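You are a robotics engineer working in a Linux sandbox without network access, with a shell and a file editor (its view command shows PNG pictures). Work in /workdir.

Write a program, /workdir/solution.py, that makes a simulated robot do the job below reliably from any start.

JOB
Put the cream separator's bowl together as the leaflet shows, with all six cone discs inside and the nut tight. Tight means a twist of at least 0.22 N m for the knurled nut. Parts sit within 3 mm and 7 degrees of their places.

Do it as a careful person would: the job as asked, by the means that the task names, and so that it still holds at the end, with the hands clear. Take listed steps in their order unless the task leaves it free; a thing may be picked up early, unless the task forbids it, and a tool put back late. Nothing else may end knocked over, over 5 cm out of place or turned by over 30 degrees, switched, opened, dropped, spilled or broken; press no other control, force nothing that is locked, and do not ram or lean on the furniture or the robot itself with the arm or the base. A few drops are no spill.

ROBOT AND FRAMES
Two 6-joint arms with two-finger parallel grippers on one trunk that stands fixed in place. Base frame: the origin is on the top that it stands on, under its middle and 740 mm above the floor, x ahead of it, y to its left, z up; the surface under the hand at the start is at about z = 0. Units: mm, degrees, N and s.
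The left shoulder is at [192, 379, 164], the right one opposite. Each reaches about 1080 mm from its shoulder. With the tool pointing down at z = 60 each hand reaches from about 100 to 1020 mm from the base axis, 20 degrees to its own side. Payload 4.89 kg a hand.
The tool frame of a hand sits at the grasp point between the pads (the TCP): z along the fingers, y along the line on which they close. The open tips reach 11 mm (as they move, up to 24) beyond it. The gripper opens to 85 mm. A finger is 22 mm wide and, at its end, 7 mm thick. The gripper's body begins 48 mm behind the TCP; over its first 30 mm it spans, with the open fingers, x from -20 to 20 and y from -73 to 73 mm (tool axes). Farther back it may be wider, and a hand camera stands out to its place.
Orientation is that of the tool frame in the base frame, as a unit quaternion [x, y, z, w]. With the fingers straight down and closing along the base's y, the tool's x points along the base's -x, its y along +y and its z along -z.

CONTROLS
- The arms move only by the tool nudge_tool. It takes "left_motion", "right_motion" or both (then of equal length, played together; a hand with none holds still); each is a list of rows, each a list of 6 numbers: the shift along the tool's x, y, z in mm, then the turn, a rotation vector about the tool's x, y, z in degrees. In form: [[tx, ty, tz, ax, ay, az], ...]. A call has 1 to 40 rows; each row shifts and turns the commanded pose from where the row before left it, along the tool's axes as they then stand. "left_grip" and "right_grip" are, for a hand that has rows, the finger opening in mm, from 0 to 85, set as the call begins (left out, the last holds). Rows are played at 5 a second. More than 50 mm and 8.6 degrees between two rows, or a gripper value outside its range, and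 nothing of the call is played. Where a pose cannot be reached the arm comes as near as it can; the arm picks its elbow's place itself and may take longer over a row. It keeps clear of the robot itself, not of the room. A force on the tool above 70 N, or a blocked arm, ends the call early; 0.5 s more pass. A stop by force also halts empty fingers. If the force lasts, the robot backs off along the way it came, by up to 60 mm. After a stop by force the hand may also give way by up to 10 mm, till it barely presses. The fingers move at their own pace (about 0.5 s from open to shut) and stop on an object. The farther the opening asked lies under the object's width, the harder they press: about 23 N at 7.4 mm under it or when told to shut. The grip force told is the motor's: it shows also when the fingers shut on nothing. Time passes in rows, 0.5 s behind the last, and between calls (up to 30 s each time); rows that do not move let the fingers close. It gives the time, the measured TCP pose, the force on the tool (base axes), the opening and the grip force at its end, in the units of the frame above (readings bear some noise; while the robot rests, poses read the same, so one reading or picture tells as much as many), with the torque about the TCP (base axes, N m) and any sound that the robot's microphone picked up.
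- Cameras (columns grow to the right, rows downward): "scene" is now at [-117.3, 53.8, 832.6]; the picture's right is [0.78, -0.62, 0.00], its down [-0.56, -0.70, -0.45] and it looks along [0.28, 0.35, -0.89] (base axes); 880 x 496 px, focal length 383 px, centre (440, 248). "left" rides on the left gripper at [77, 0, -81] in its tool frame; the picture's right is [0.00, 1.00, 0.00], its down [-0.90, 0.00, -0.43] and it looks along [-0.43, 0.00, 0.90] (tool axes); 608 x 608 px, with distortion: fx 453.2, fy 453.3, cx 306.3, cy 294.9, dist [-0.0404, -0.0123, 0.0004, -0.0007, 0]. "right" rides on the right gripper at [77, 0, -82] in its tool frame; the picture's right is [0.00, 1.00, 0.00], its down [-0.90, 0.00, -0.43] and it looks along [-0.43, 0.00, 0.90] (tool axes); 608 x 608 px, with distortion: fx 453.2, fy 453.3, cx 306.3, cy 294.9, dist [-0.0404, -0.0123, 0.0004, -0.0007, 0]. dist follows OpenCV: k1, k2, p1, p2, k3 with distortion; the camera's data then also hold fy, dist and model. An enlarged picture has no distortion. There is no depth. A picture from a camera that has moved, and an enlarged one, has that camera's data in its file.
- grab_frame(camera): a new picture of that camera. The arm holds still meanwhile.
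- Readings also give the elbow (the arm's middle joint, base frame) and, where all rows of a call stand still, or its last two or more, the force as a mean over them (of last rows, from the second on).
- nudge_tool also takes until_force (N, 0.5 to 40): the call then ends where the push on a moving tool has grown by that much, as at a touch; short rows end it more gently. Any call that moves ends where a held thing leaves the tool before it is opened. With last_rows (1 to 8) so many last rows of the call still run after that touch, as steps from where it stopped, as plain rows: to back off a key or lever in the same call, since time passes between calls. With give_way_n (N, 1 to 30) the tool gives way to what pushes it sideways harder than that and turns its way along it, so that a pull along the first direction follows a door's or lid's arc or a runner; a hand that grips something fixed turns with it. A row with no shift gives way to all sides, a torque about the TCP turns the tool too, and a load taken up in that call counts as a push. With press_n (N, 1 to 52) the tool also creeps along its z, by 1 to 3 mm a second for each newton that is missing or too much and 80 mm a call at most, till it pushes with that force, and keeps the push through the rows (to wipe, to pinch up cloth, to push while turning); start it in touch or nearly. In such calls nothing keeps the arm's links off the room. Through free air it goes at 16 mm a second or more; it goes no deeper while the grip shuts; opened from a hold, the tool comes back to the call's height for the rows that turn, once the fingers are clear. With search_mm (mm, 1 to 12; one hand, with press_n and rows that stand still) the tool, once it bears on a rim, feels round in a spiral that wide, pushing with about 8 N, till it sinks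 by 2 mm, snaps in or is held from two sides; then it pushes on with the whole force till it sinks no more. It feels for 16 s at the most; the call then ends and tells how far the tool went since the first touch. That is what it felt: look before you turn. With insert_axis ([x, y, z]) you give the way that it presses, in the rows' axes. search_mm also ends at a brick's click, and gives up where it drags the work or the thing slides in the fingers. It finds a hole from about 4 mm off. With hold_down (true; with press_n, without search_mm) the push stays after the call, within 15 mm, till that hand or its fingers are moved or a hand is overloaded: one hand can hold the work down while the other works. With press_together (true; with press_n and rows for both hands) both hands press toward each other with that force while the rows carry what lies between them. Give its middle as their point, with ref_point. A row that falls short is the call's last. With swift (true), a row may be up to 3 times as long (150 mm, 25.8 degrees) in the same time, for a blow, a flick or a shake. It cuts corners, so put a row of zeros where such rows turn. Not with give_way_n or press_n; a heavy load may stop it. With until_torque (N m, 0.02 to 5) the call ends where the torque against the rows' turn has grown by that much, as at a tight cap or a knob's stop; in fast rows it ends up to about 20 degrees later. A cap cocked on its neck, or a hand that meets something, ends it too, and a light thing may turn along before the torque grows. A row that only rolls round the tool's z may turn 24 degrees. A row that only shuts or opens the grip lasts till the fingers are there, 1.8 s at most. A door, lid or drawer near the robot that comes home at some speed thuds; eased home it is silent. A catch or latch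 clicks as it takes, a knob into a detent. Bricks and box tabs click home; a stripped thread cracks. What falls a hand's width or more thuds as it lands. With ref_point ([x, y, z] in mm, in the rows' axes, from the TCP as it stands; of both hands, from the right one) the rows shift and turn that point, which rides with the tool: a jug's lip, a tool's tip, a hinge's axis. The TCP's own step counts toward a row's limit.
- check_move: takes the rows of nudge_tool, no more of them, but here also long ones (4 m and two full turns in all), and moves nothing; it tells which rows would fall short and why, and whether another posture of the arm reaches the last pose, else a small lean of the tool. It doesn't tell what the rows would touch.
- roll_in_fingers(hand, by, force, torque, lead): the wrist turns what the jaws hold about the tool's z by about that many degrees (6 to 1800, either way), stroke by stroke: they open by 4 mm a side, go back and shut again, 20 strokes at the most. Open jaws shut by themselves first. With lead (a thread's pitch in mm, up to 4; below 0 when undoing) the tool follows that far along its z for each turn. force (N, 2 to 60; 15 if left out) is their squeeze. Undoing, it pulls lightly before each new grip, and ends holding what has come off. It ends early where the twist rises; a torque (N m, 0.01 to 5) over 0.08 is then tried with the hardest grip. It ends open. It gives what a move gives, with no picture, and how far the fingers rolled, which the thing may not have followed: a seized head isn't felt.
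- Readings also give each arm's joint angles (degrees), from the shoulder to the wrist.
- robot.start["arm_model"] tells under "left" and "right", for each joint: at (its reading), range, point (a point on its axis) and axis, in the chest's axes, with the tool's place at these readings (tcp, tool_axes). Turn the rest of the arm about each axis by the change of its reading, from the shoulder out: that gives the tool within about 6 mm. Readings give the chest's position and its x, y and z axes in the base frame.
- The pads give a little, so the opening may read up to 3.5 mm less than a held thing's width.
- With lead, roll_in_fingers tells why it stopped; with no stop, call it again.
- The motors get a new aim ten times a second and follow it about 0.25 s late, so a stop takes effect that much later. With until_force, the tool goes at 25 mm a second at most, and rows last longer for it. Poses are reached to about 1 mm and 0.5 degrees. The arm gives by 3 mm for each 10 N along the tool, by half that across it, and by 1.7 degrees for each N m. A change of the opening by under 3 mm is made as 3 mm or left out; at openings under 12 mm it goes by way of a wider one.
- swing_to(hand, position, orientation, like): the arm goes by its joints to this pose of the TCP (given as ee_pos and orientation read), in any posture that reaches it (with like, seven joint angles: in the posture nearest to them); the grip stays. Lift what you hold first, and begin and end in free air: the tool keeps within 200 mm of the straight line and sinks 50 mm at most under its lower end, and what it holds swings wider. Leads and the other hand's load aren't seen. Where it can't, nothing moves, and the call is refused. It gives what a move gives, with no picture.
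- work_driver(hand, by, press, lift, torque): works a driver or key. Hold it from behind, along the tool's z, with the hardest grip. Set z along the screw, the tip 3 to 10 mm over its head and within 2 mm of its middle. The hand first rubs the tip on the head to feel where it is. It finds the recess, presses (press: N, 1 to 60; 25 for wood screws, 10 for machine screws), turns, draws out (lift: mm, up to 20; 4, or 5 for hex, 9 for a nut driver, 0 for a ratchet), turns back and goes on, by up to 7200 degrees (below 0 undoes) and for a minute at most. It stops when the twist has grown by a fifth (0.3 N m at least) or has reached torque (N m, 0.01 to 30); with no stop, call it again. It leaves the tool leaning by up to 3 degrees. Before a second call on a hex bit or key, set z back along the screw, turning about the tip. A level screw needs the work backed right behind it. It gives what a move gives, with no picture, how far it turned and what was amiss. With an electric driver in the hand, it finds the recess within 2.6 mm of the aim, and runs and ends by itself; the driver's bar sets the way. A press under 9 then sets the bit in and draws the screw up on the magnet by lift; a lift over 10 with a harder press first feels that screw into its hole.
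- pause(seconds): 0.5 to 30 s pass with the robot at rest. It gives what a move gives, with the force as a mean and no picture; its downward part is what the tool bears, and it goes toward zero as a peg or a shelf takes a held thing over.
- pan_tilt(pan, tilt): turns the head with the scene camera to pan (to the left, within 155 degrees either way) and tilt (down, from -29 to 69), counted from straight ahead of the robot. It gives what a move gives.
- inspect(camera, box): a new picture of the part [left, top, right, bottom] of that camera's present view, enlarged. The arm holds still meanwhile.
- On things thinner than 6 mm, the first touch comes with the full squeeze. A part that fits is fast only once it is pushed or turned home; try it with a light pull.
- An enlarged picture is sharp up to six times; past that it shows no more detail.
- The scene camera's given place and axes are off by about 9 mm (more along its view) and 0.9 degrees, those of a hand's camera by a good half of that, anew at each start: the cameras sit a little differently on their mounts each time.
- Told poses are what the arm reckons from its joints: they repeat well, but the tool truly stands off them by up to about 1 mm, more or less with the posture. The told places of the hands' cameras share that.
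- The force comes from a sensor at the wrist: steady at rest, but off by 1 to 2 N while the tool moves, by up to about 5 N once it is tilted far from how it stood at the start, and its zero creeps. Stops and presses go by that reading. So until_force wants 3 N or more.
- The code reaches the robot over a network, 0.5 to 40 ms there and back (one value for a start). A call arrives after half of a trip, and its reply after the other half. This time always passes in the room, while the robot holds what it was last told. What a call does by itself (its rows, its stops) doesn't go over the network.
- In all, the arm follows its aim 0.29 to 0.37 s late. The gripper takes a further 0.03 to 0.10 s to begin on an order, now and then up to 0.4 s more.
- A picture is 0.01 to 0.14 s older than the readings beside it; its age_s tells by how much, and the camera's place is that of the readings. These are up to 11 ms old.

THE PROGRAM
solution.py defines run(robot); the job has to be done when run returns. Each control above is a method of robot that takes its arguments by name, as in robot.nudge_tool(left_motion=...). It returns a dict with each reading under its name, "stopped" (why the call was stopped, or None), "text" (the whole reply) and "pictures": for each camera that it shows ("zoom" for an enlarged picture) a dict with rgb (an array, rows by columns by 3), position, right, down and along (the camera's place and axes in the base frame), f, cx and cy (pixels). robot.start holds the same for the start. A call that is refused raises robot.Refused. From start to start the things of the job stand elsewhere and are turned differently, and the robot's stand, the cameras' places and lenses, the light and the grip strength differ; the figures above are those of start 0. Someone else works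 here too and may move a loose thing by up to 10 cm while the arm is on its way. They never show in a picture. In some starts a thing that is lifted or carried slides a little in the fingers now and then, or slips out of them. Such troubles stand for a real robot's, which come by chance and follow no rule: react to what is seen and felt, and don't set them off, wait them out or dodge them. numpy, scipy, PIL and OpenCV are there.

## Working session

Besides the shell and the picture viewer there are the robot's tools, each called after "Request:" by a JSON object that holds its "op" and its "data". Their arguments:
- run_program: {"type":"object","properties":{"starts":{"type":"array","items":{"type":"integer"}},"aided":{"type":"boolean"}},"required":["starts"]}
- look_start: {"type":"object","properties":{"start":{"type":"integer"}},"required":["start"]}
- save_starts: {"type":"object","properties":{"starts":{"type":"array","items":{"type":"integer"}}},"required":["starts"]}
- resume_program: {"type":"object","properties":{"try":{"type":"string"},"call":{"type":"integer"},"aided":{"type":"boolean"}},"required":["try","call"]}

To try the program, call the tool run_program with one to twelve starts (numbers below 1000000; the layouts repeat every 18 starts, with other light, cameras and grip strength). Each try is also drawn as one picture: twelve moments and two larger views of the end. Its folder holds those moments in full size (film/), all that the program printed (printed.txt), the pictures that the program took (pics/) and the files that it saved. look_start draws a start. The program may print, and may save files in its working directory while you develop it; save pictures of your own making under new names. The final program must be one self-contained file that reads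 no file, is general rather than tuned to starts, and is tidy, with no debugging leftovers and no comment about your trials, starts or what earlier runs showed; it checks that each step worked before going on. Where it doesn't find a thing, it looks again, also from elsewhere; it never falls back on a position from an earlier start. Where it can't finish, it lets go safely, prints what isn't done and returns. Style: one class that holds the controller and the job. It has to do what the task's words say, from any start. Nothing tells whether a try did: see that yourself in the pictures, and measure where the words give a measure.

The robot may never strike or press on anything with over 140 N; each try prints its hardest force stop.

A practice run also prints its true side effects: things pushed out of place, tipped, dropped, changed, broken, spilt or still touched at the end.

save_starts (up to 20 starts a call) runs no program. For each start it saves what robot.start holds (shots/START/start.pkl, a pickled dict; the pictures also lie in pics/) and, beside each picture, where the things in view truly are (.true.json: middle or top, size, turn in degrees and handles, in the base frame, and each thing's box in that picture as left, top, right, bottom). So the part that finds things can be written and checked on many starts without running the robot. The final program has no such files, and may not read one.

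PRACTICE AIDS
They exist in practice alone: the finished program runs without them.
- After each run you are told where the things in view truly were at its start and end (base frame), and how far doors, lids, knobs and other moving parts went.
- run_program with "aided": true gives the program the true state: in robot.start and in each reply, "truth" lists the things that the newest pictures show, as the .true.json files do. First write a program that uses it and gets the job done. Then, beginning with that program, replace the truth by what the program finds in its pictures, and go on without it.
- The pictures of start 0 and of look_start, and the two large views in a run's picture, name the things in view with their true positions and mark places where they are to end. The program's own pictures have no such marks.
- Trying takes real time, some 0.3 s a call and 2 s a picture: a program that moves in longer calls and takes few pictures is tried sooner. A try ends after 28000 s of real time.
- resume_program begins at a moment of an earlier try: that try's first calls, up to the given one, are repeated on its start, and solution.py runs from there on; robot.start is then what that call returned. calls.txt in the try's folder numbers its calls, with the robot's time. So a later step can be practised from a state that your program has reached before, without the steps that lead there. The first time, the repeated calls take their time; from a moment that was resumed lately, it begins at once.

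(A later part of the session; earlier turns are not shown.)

```bash
cd /workdir && cat fake.py && cat debug.py && cat exp3.py && cat allfake.sh fsum.sh ed.py
```

```text
"""kinematic stand-in for the simulator: tests planning only. usage: fake.py seed layout..."""
import sys,pickle,glob,os,time,traceback
os.environ['OMP_NUM_THREADS']=os.environ['OPENBLAS_NUM_THREADS']='1'
exec(compile(''.join(open(f'/workdir/src/{f}.py').read() for f in ('p1_geo','p2_vision','p2b_room','p3_arm','p4_job')),'bowl','exec'))
np.set_printoptions(precision=0,suppress=True,linewidth=200)
TN={'separator bowl base':BASE,'sealing ring':RING,'disc carrier':CARRIER,'cone disc':DISC,'top disc':TOP_DISC,'bowl hood':HOOD,'knurled nut':NUT}
DATA={int(f.split('start')[1].split('/')[0])%18:f for f in glob.glob('/workdir/runs/01[78]_*/data.pkl')}
V=os.environ.get('V')
def settle(part,pose,lean=None,az=None):
    m=middle_of(part,pose)
    if lean is None:
        l=lean_of(pose);lean=0 if l<62 else 180 if l>part.lying+24 else part.lying;az=np.degrees(np.arctan2(pose[1,2],pose[0,2]))+90
    if lean==0: return upright((*m[:2],0),yaw_of(pose))
    p=frame(m,lean*heading(az))@frame(-part.height/2*UP);return raised(p,-heights_of(part,p)[0])
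def seen_as(o): return turned_over(o.part,o.pose) if o.part.reversible and o.pose[2,2]<-.01 else o.pose.copy()
class Robot:
    class Refused(Exception): pass
    def __init__(s,layout,seed):
        s.d=pickle.load(open(DATA[layout],'rb'));s.rng=np.random.default_rng(seed*100+layout);st=s.d['start'];s.seed=seed
        tr=dict(enumerate(pickle.load(open('/workdir/layouts.pkl','rb'))[layout]))
        s.obj=[Record(part=TN[t['name']],pose=upright((*t['centre'][:2],TN[t['name']].rests[0]),t['yaw'] if TN[t['name']].hexagons else 0)) for t in tr.values() if t['name'] in TN]
        assert len(s.obj)==12,len(s.obj)
        s.base=next(o for o in s.obj if o.part is BASE);s.on=[]
        s.q={h:np.delete(st[h+'_joint angles'],2) for h in HANDS};s.w={h:85. for h in HANDS};s.held=None;s.head=(0,0);s.t=0;s.calls=0
        s.cmd={h:linkage(h,s.q[h]).tool[0] for h in HANDS};s.start=s.read();s.turned=0;s.events=[];s.moves=list(s.rng.uniform(10,500,2 if seed else 0))
    def read(s,stopped=None):
        r={'stopped':stopped,'head pan, tilt':s.head,'time_s':s.t};s.calls+=1
        for h in HANDS:
            T=linkage(h,s.q[h]).tool[0]
            r.update({h+'_ee_pos':T[:3,3],h+'_orientation':Rotation.from_matrix(T[:3,:3]).as_quat(),h+'_joint angles':np.insert(s.q[h],2,0),h+'_gripper_width':s.w[h],h+'_grip_force':25.,h+'_force':[0,0,-6 if s.held and s.held[1].part is NUT else 0],h+'_wrist_torque':[0,0,.4*(s.w[h]<40)]})
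        return r
    def someone(s):
        if not s.moves or s.t<min(s.moves): return
        tools=[linkage(h,s.q[h]).tool[0] for h in HANDS]
        loose=[o for o in s.obj if all(o is not x for x in s.on) and o.part not in(DISC,RING) and all(np.linalg.norm(t[:3,3]-o.pose[:3,3])>230 for t in tools)]
        loose+=[o for o in loose if o is s.base]*2
        if not loose: return
        s.moves.remove(min(s.moves));o=loose[s.rng.integers(len(loose))];c=s.ctl
        for _ in range(100):
            p=o.pose[:3,3]+s.rng.uniform(50,100)*heading(s.rng.uniform(0,360))
            cyl=[k for x in s.obj if x is not o and all(x is not y for y in s.on) for k in cylinders_round(x.part,x.pose)]+c.fixtures+MAST_FOOT+COLUMN['left']+COLUMN['right']
            if gap_to_cylinders(p[None],cyl)[0]>o.part.radius+12 and gap_to_leaflet(p[None],c.leaflet)[0]>o.part.radius+12 and c.on_bench(p[None],60)[0]:
                d=frame(p-o.pose[:3,3]);s.events.append(f'{o.part.name}{o.pose[:2,3]}->{p[:2]}@{c.done}')
                for x in [o]+(s.on if o is s.base else []): x.pose=d@x.pose
                return
    def pan_tilt(s,pan,tilt): s.head=(pan,tilt);s.t+=1;return s.read()
    def wide(s): return s.d['wide'][HEAD_POSES.index(s.head)]
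    def grab_frame(s,camera): return {**s.read(),'pictures':{'scene':s.wide()}}
    def inspect(s,camera,box):
        s.t+=1
        if camera=='scene': w=s.wide();p={**w,'rgb':None,'size':np.array([box[2]-box[0],box[3]-box[1]]),'cx':w['cx']-box[0],'cy':w['cy']-box[1],'head':True}
        else: p=dict(rgb=None,size=np.array([608,608]),f=453.,cx=304,cy=304,head=False,hand=camera)
        return {**s.read(),'pictures':{'zoom':p}}
    def swing_to(s,hand,position,orientation,like):
        s.q[hand]=np.delete(like,2);s.cmd[hand]=linkage(hand,s.q[hand]).tool[0];s.t+=1.1;s.carry(hand);return s.read()
    def carry(s,h):
        if s.held and s.held[0]==h:
            new=s.cmd[h]@s.held[2]
            if s.held[1] is s.base:
                for x in s.on: x.pose=new@inverse(s.base.pose)@x.pose
            s.held[1].pose=new
    def nudge_tool(s,**a):
        h='left' if 'left_motion' in a else 'right';g=a[h+'_grip'];T=s.cmd[h];s.t+=.5+.2*len(a[h+'_motion']);s.someone()
        if g==0 and s.w[h]>0 and not(s.held and s.held[0]==h):
            near=[o for o in s.obj if all(o is not x for x in s.on[:10]) and apart(o.pose,T)<(50 if o.part is RING else 22+55*has_fallen(o.pose)) and T[2,3]<heights_of(o.part,o.pose)[1]+30]
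            o=max(near,key=lambda o:o.pose[2,3]) if near else None
            s.w[h]=width_at(o.part,tilt_of(inverse(o.pose)@T)) if o else 0.
            if o and all(o is not x for x in s.on): s.held=(h,o,inverse(T)@o.pose)
        elif g>0:
            s.w[h]=g
            if s.held and s.held[0]==h:
                o=s.held[1];s.held=None
                if o is not s.base and apart(o.pose,s.base.pose)<3: o.pose=upright((*s.base.pose[:2,3],STEPS[len(s.on)][1]+10*(o.part is NUT)),yaw_of(o.pose));s.on.append(o)
                else: o.pose=settle(o.part,o.pose)
        for row in a[h+'_motion']:
            row=np.array(row);assert np.linalg.norm(row[:3])<=50 and np.linalg.norm(row[3:])<=24
            T=T@frame(row[:3],row[3:]);stop=None
            if s.held and s.held[0]==h and 'until_force' in a:
                o=s.held[1];p=T@s.held[2]
                floor=(THREAD_TOP if o.part is NUT and p[2,2]>0 else STEPS[len(s.on)][1]) if o is not s.base and apart(p,s.base.pose)<3 else 0
                low=heights_of(o.part,p)[0]
                if low<floor: T=raised(T,floor-low);stop='touch'
            if s.held and 'press_n' in a and s.held[1].pose[2,2]<0: T=raised(T,91-heights_of(NUT,T@s.held[2])[0])
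            if 'until_torque' in a:
                s.turned+=row[5];s.on[-1].pose[2,3]=max(91,101-s.turned/180)
                if s.turned>1800: stop='torque'
            q=joints_for(h,T)
            if not np.isfinite(q).all(): s.events.append('UNREACHABLE');stop='short';break
            q[5]=s.q[h][5]+wrap(q[5]-s.q[h][5]);q[3]=s.q[h][3]+wrap(q[3]-s.q[h][3])
            if abs(q-s.q[h]).max()>40: s.events.append(f'JUMP{s.q[h]}{q}')
            if abs(q[5])>172: s.events.append(f'SPIN{q}')
            s.q[h]=q;s.cmd[h]=T;s.carry(h)
            if stop: break
        if V: print('   ',h[0],len(a[h+'_motion']),s.cmd[h][:3,3],s.q[h],s.w[h])
        return s.read(stop)
real_make_view=make_view
def make_view(p,pose=None,tool=None,opening=None):
    if p['rgb'] is not None: return real_make_view(p)
    if pose is None: pose=np.eye(4);pose[:3]=np.c_[p['right'],p['down'],p['along'],p['position']]
    return Record(size=p['size'],pose=pose,f=p['f'],centre=np.array([p['cx'],p['cy']]),tool=tool,opening=opening,head=p['head'],hand=p.get('hand'))
def real(part):
    if any(part is b for b in BOWLS) or part.name=='base': return [R.base]
    return [o for o in R.obj if o.part.name==part.name]
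def visible(view,part,pose,share=.6):
    pts=apply(pose,part.radius*heading(np.arange(0,360,30)))
    ok=in_sight(view,pts,[]) & ~R.ctl.hidden(view.pose[:3,3],pts+10*UP,HANDS if view.head else [OTHER[view.hand]])
    return ok.mean()>share
def detect(view,parts):
    out=[]
    for part in parts:
        for o in real(part):
            ext=np.vstack([part.radius*heading(np.arange(0,360,45)),part.height*UP])
            if all(o is not x for x in R.on) and o.pose[2,3]<30 and lean_of(seen_as(o))<5 and in_picture(view,apply(o.pose,ext)).all() and visible(view,part,o.pose):
                out.append(Record(part=part,pose=frame(R.err if view.head else (0,0,0))@seen_as(o),score=.8+.1*(not view.head)))
    return out
def fit(view,part,guess,spread,others=(),pivot=None):
    o=min(real(part),key=lambda o:np.linalg.norm(o.pose[:3,3]-guess[:3,3]))
    p=same(o,guess)
    return (p,.9) if apart(p,guess)<spread[0]+4 else (guess,.2)
def same(o,guess): return turned_over(o.part,o.pose) if o.part.reversible and o.pose[:3,2]@guess[:3,2]<0 else o.pose.copy()
def likeness(view,part,pose,others=()):
    o=min(real(part),key=lambda o:np.linalg.norm(o.pose[:3,3]-pose[:3,3]))
    return .9 if np.linalg.norm(same(o,pose)[:3,3]-pose[:3,3])<1 and visible(view,part,pose,.35) else .1
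def has_colour(*a): return True
def patches_of(view,part): return [middle_of(part,o.pose) for o in real(part) if all(o is not x for x in R.on) and visible(view,part,o.pose)]
def agreement(view,part,pose): return likeness(view,part,pose)
def refine(view,part,pose,*a,**k): return pose,.9
def fit_any_way(view,part,place):
    o=min(real(part),key=lambda o:np.linalg.norm(o.pose[:3,3]-place))
    return Record(part=part,pose=seen_as(o) if np.linalg.norm((middle_of(part,o.pose)-place)[:2])<30 else frame(place),score=.8)
class Ctl(BowlAssembler):
    def survey(s):
        f=f'/tmp/survey{L}.pkl'
        if not os.path.exists(f):
            super().survey();pickle.dump((s.sides,s.leaflet,[Record(size=v.size,pose=v.pose,f=v.f,centre=v.centre) for v in s.head_views]),open(f,'wb'))
        s.sides,s.leaflet,s.head_views=pickle.load(open(f,'rb'))
        if R.seed:
            s.leaflet=s.leaflet@upright((*R.rng.normal(0,8,2),0),R.rng.normal(0,2))
            for x in s.sides: x.offset+=R.rng.normal(0,10)
    def follow(s,h,corners,ending=()):
        if s.carries(h):
            z=max((linkage(h,postures_between(a,b)).tool@s.load.pose)[:,2,3].max() for a,b in zip(corners,corners[1:]))
            if z>175: s.log.append(f'^{z:.0f}')
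        super().follow(h,corners,ending)
    dropped=()
    def thread_on(s,h,foot):
        o=R.held[1];part=o.part
        if not os.environ.get('DROP') or part is DISC or part.name in s.dropped: return super().thread_on(h,foot)
        s.dropped+=(part.name,);rng=R.rng;share=rng.random()
        cyl=[k for x in R.obj if x is not o and all(x is not y for y in R.on) for k in cylinders_round(x.part,x.pose)+stand_under(x.part,x.pose)]+s.fixtures+BODY
        lean=0 if part is RING else rng.choice([part.lying,part.lying,180] if part in(NUT,TOP_DISC) else [part.lying,0])
        while True:
            p=(share*o.pose[:3,3]+(1-share)*R.base.pose[:3,3]+rng.normal(0,55,3))*[1,1,0];r=np.hypot(part.radius,part.height/2*(lean>0))
            if gap_to_cylinders(p[None],cyl)[0]>r and gap_to_leaflet(p[None],s.leaflet)[0]>r+5 and s.on_bench(p[None],30)[0]: break
        o.pose=settle(part,upright(p),lean,rng.uniform(0,360));R.held=None;R.w[h]=0.;s.log.append(f'DROP{p[:2]}{lean}')
        s.set_fingers(h,0)
    def take(s,h,t):
        t.part is DISC and os.environ.get('DROP') or s.log.append(h[0].upper()+':'+t.part.name.split()[0][:4]);V and print('TAKE',h,t.part.name,t.pose[:3,3]);super().take(h,t)
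    def put_down(s,h,sites): a=s.tool(h);super().put_down(h,sites);s.log.append(f'->{s.things[-1].pose[:2,3]}{lean_of(s.things[-1].pose):.0f}')
    def plan(s,h,g,shun_other):
        p=super().plan(h,g,shun_other)
        if V: print('PLAN',h,shun_other,s.joints(h),g,None if p is None else len(p))
        return p
    def look_from_elsewhere(s,*a): s.log.append('?');return super().look_from_elsewhere(*a)
if __name__=='__main__':
  seed=int(sys.argv[1])
  for L in (map(int,sys.argv[2:]) if sys.argv[2:] else range(18)):
    R=Robot(L,seed);R.err=np.r_[R.rng.normal(0,9,2),0];c=R.ctl=Ctl(R);c.log=[];t0=time.time()
    try: c.run()
    except Exception: traceback.print_exc()
    print(f'== L{L} seed{seed} done {c.done} sim {R.t:.0f} calls {R.calls} cpu {time.time()-t0:.0f}',' '.join(c.log),R.events,flush=True)


# ======================================================================= development wrapper (aided runs only)
import time as _time, traceback as _tb
np.set_printoptions(precision=1,suppress=True,linewidth=200)
_TN={'separator bowl base':'base','bowl hood':'hood','knurled nut':'nut'}
_log=open('log.txt','w')
def log(*a): print(*a,file=_log,flush=True)
class Dbg(BowlAssembler):
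    n=0;truth=[];npic=0
    def call(s,control,**a):
        t0=_time.time();r=super().call(control,**a);s.n+=1;dt=_time.time()-t0
        if control in('inspect','grab_frame'): s.truth=r.get('truth') or [];s.npic+=1;log(f"  #{s.n} pic{s.npic} ({dt:.0f}) {a['camera']} {a.get('box') if a['camera']=='scene' else ''}")
        elif control=='nudge_tool':
            h='left' if 'left_motion' in a else 'right'
            log(f"  #{s.n} t{r['time_s']} ({dt:.0f}) {h[0]} rows{len(a[h+'_motion'])}",{k:v for k,v in a.items() if 'motion' not in k and 'grip' not in k} or '',r[h+'_ee_pos'],s.joints(h).round(),'F',r[h+'_force'],'Tz',r[h+'_wrist_torque'][2],'w',r[h+'_gripper_width'],r[h+'_grip_force'],(r['stopped'] or '').replace('stopped in ','').replace('the force on the tool changed by as much as was asked','TOUCH').split('; the commanded')[0][:130],[l[:150] for l in r['text'].split('\n') if not l.startswith(('left','right','chest','head','time_s','stopped','truth'))] or '')
        else: log(f"  #{s.n}",control,a if control!='swing_to' else np.array(a['like']).round(),r['stopped'])
        return r
    def cmp(s,tag,part,pose):
        ts=[t for t in s.truth if _TN.get(t['name'],t['name'])==part.name]
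        c=apply(pose,part.height/2*UP)
        if not ts: log(tag,part.name,pose[:3,3],'no truth');return
        t=min(ts,key=lambda t:np.linalg.norm(c-t['centre']))
        log(tag,part.name,pose[:3,3],f"lean {lean_of(pose):.1f} yaw {yaw_of(pose):.1f} | err",c-t['centre'],'tilt',t['tilt'],f"dyaw {wrap(yaw_of(pose)-t['yaw'],60):.1f}" if part.hexagons and part.name!='base' else '')
    def take_note(s,v):
        super().take_note(v);log('NOTE',' '.join(f'{t.part.name.split()[0][:4]}({t.pose[0,3]:.0f},{t.pose[1,3]:.0f},{t.pose[2,3]:.0f}){t.score:.2f}' for t in s.things),'missing',[p.name for p in s.missing()])
    def locate(s,h,v,t): super().locate(h,v,t);s.cmp('LOCATE',t.part,t.pose)
    def study(s,h,t): super().study(h,t);s.cmp('STUDY',t.part,t.pose)
    def put_down(s,h,sites): log('PUTDOWN',h,s.load.part.name,'tilt %.0f'%tilt_of(inverse(s.load.pose)));super().put_down(h,sites)
    def measure_load(s,v):
        old=s.load.pose;super().measure_load(v);d=inverse(old)@s.load.pose;s.cmp(f'LOAD moved {d[:3,3]} {turn_of(d)}',s.load.part,v.tool@s.load.pose)
    def measure_bowl(s,v):
        super().measure_bowl(v);s.cmp('BOWL',s.bowl.part,s.bowl.pose)
        for t in s.truth:
            if t['name']=='disc carrier' and 2<=s.done<8: log('   carrier dyaw',round(wrap(yaw_of(s.bowl.pose)-t['yaw'],60),1))
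    def calibrate(s,h):
        log('CALIBRATE',h);super().calibrate(h);d=inverse(CAMERA_MOUNT)@s.mounts[h];log('MOUNT',d[:3,3],turn_of(d).round(2).tolist())
    def take(s,h,t): log('TAKE',h,t.part.name,t.pose[:3,3]);super().take(h,t)
    def plan(s,h,g,shun_other):
        t0=_time.time();p=super().plan(h,g,shun_other)
        if p is None or len(p)>2 or shun_other: log('PLAN',h,shun_other,None if p is None else p.round().astype(int).tolist(),'%.1fs'%(_time.time()-t0))
        return p
    def find_last_part(s,h,part,foot):
        try:
            r=super().find_last_part(h,part,foot);s.cmp(f'SEAT {r[1]} want {foot:.1f}',part,r[0]);return r
        finally: log('ONBOWL',[(t['name'][:9],t['foot_top_z'][0],t['tilt']) for t in s.truth if s.bowl and np.hypot(*(np.array(t['centre'][:2])-s.bowl.pose[:2,3]))<30])
    def do_step(s,*a):
        log(f'STEP {s.done+1} {a[0].name} call {s.n}')
        try: super().do_step(*a)
        except RuntimeError as e: log('TROUBLE',e,'| truth',[(t['name'][:9],t['centre'],t['tilt']) for t in s.truth]);print(f'[call {s.n}]',end=' ');raise
_fit=fit
def fit(view,part,*a,**k):
    p,sup=_fit(view,part,*a,**k);log(f'      fit {part.name} {p[:3,3]} lean {lean_of(p):.1f} sup {sup:.2f} like {likeness(view,part,p,a[2] if len(a)>2 else ()):.2f}');return p,sup
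_sm=solve_mount
def solve_mount(*a):
    r=_sm(*a);log('   solve err %.2f'%r[2],r[1]);return r
_fa=fit_any_way
def fit_any_way(view,part,place):
    f=_fa(view,part,place);log(f'      any {part.name} {middle_of(part,f.pose)} lean {lean_of(f.pose):.0f} score {f.score:.2f}');return f
import pickle as _pk,resource as _rs
_mv=make_view;_views=open('views.pkl','wb')
def make_view(p,*a):
    v=_mv(p,*a);_pk.dump(dict(n=D.npic,pose=v.pose,f=v.f,centre=v.centre,tool=v.tool,opening=v.opening,truth=D.truth,step=D.done,load=D.load and (D.load.part.name,D.load.pose)),_views);_views.flush();return v
def run(robot):
    global D
    t0=_time.time();d=D=Dbg(robot)
    try: d.run()
    except Exception: _tb.print_exc(file=_log);print(_tb.format_exc()[-600:])
    print(f"calls {d.n} pics {d.npic} sim {d.reading['time_s']} real {_time.time()-t0:.0f} cpu {_time.process_time():.0f} mem {_rs.getrusage(0).ru_maxrss//1024}");_log.close()
class Dbg(Dbg):
    dropped=()
    def thread_on(s,hand,foot):
        part=s.load.part
        if part is DISC or part is HOOD or part.name in s.dropped: return super().thread_on(hand,foot)
        rng=np.random.default_rng(int(abs(s.bowl.pose[0,3])*1000)+s.done);s.dropped+=(part.name,)
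        way=s.way_to_seat(hand,foot);back=unit(way[0][:3,3]-way[1][:3,3]);mode=rng.random()
        if part is NUT and rng.random()<.5:
            s.load.pose=turned_over(NUT,s.load.pose)
            raise RuntimeError('EXPERIMENT nut believed flipped')
        off=rng.uniform(8,part.radius+4) if mode<.5 else rng.uniform(part.radius+6,110)
        s.travel(hand,frame(off*back)@way[1]);log('EXP drop',part.name,off)
        s.set_fingers(hand,part.width+14);s.set_fingers(hand,0)
#!/bin/bash
cd /workdir; (for s in "$@"; do python3 fake.py $s 0 1 2 3 4 5 6 7 8; done > /tmp/f0.txt 2>&1 & for s in "$@"; do python3 fake.py $s 9 10 11 12 13 14 15 16 17; done > /tmp/f1.txt 2>&1; wait); cat /tmp/f0.txt /tmp/f1.txt | grep -v "^The bowl is\|^Not done\|slipped out of" | uniq -c | sed 's/^ *//; s/cone/c/g' | cut -c1-700
#!/bin/bash
cat /tmp/f0.txt /tmp/f1.txt | grep -v "^The bowl is\|^Not done\|slipped out of\|nut slid over" | uniq -c | sed -E 's/^ *//; s/->\[[^]]*\]/>/g; s/DROP\[[^]]*\]/!/g; s/([LR]):[a-z]+ ?/\1/g; s/ seed[0-9]+//; s/ calls [0-9]+//' | cut -c1-260
import glob
def rep(old,new,count=1):
    hits=[(p,open(p).read()) for p in sorted(glob.glob('/workdir/src/p*.py')) if old in open(p).read()]
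    n=sum(s.count(old) for _,s in hits)
    assert n==count,(n,old[:90])
    for p,s in hits: open(p,'w').write(s.replace(old,new))
```

```bash
cd /workdir; ls runs | tail -30
```

```text
029_start236
029_start239
029_start244
029_start245
029_start246
029_start249
030_start256
030_start257
030_start258
030_start259
030_start260
030_start264
030_start268
030_start269
032_start270
032_start272
032_start274
032_start277
032_start279
032_start283
032_start286
032_start287
033_start290
033_start291
033_start292
033_start293
033_start294
033_start295
033_start296
033_start297
```

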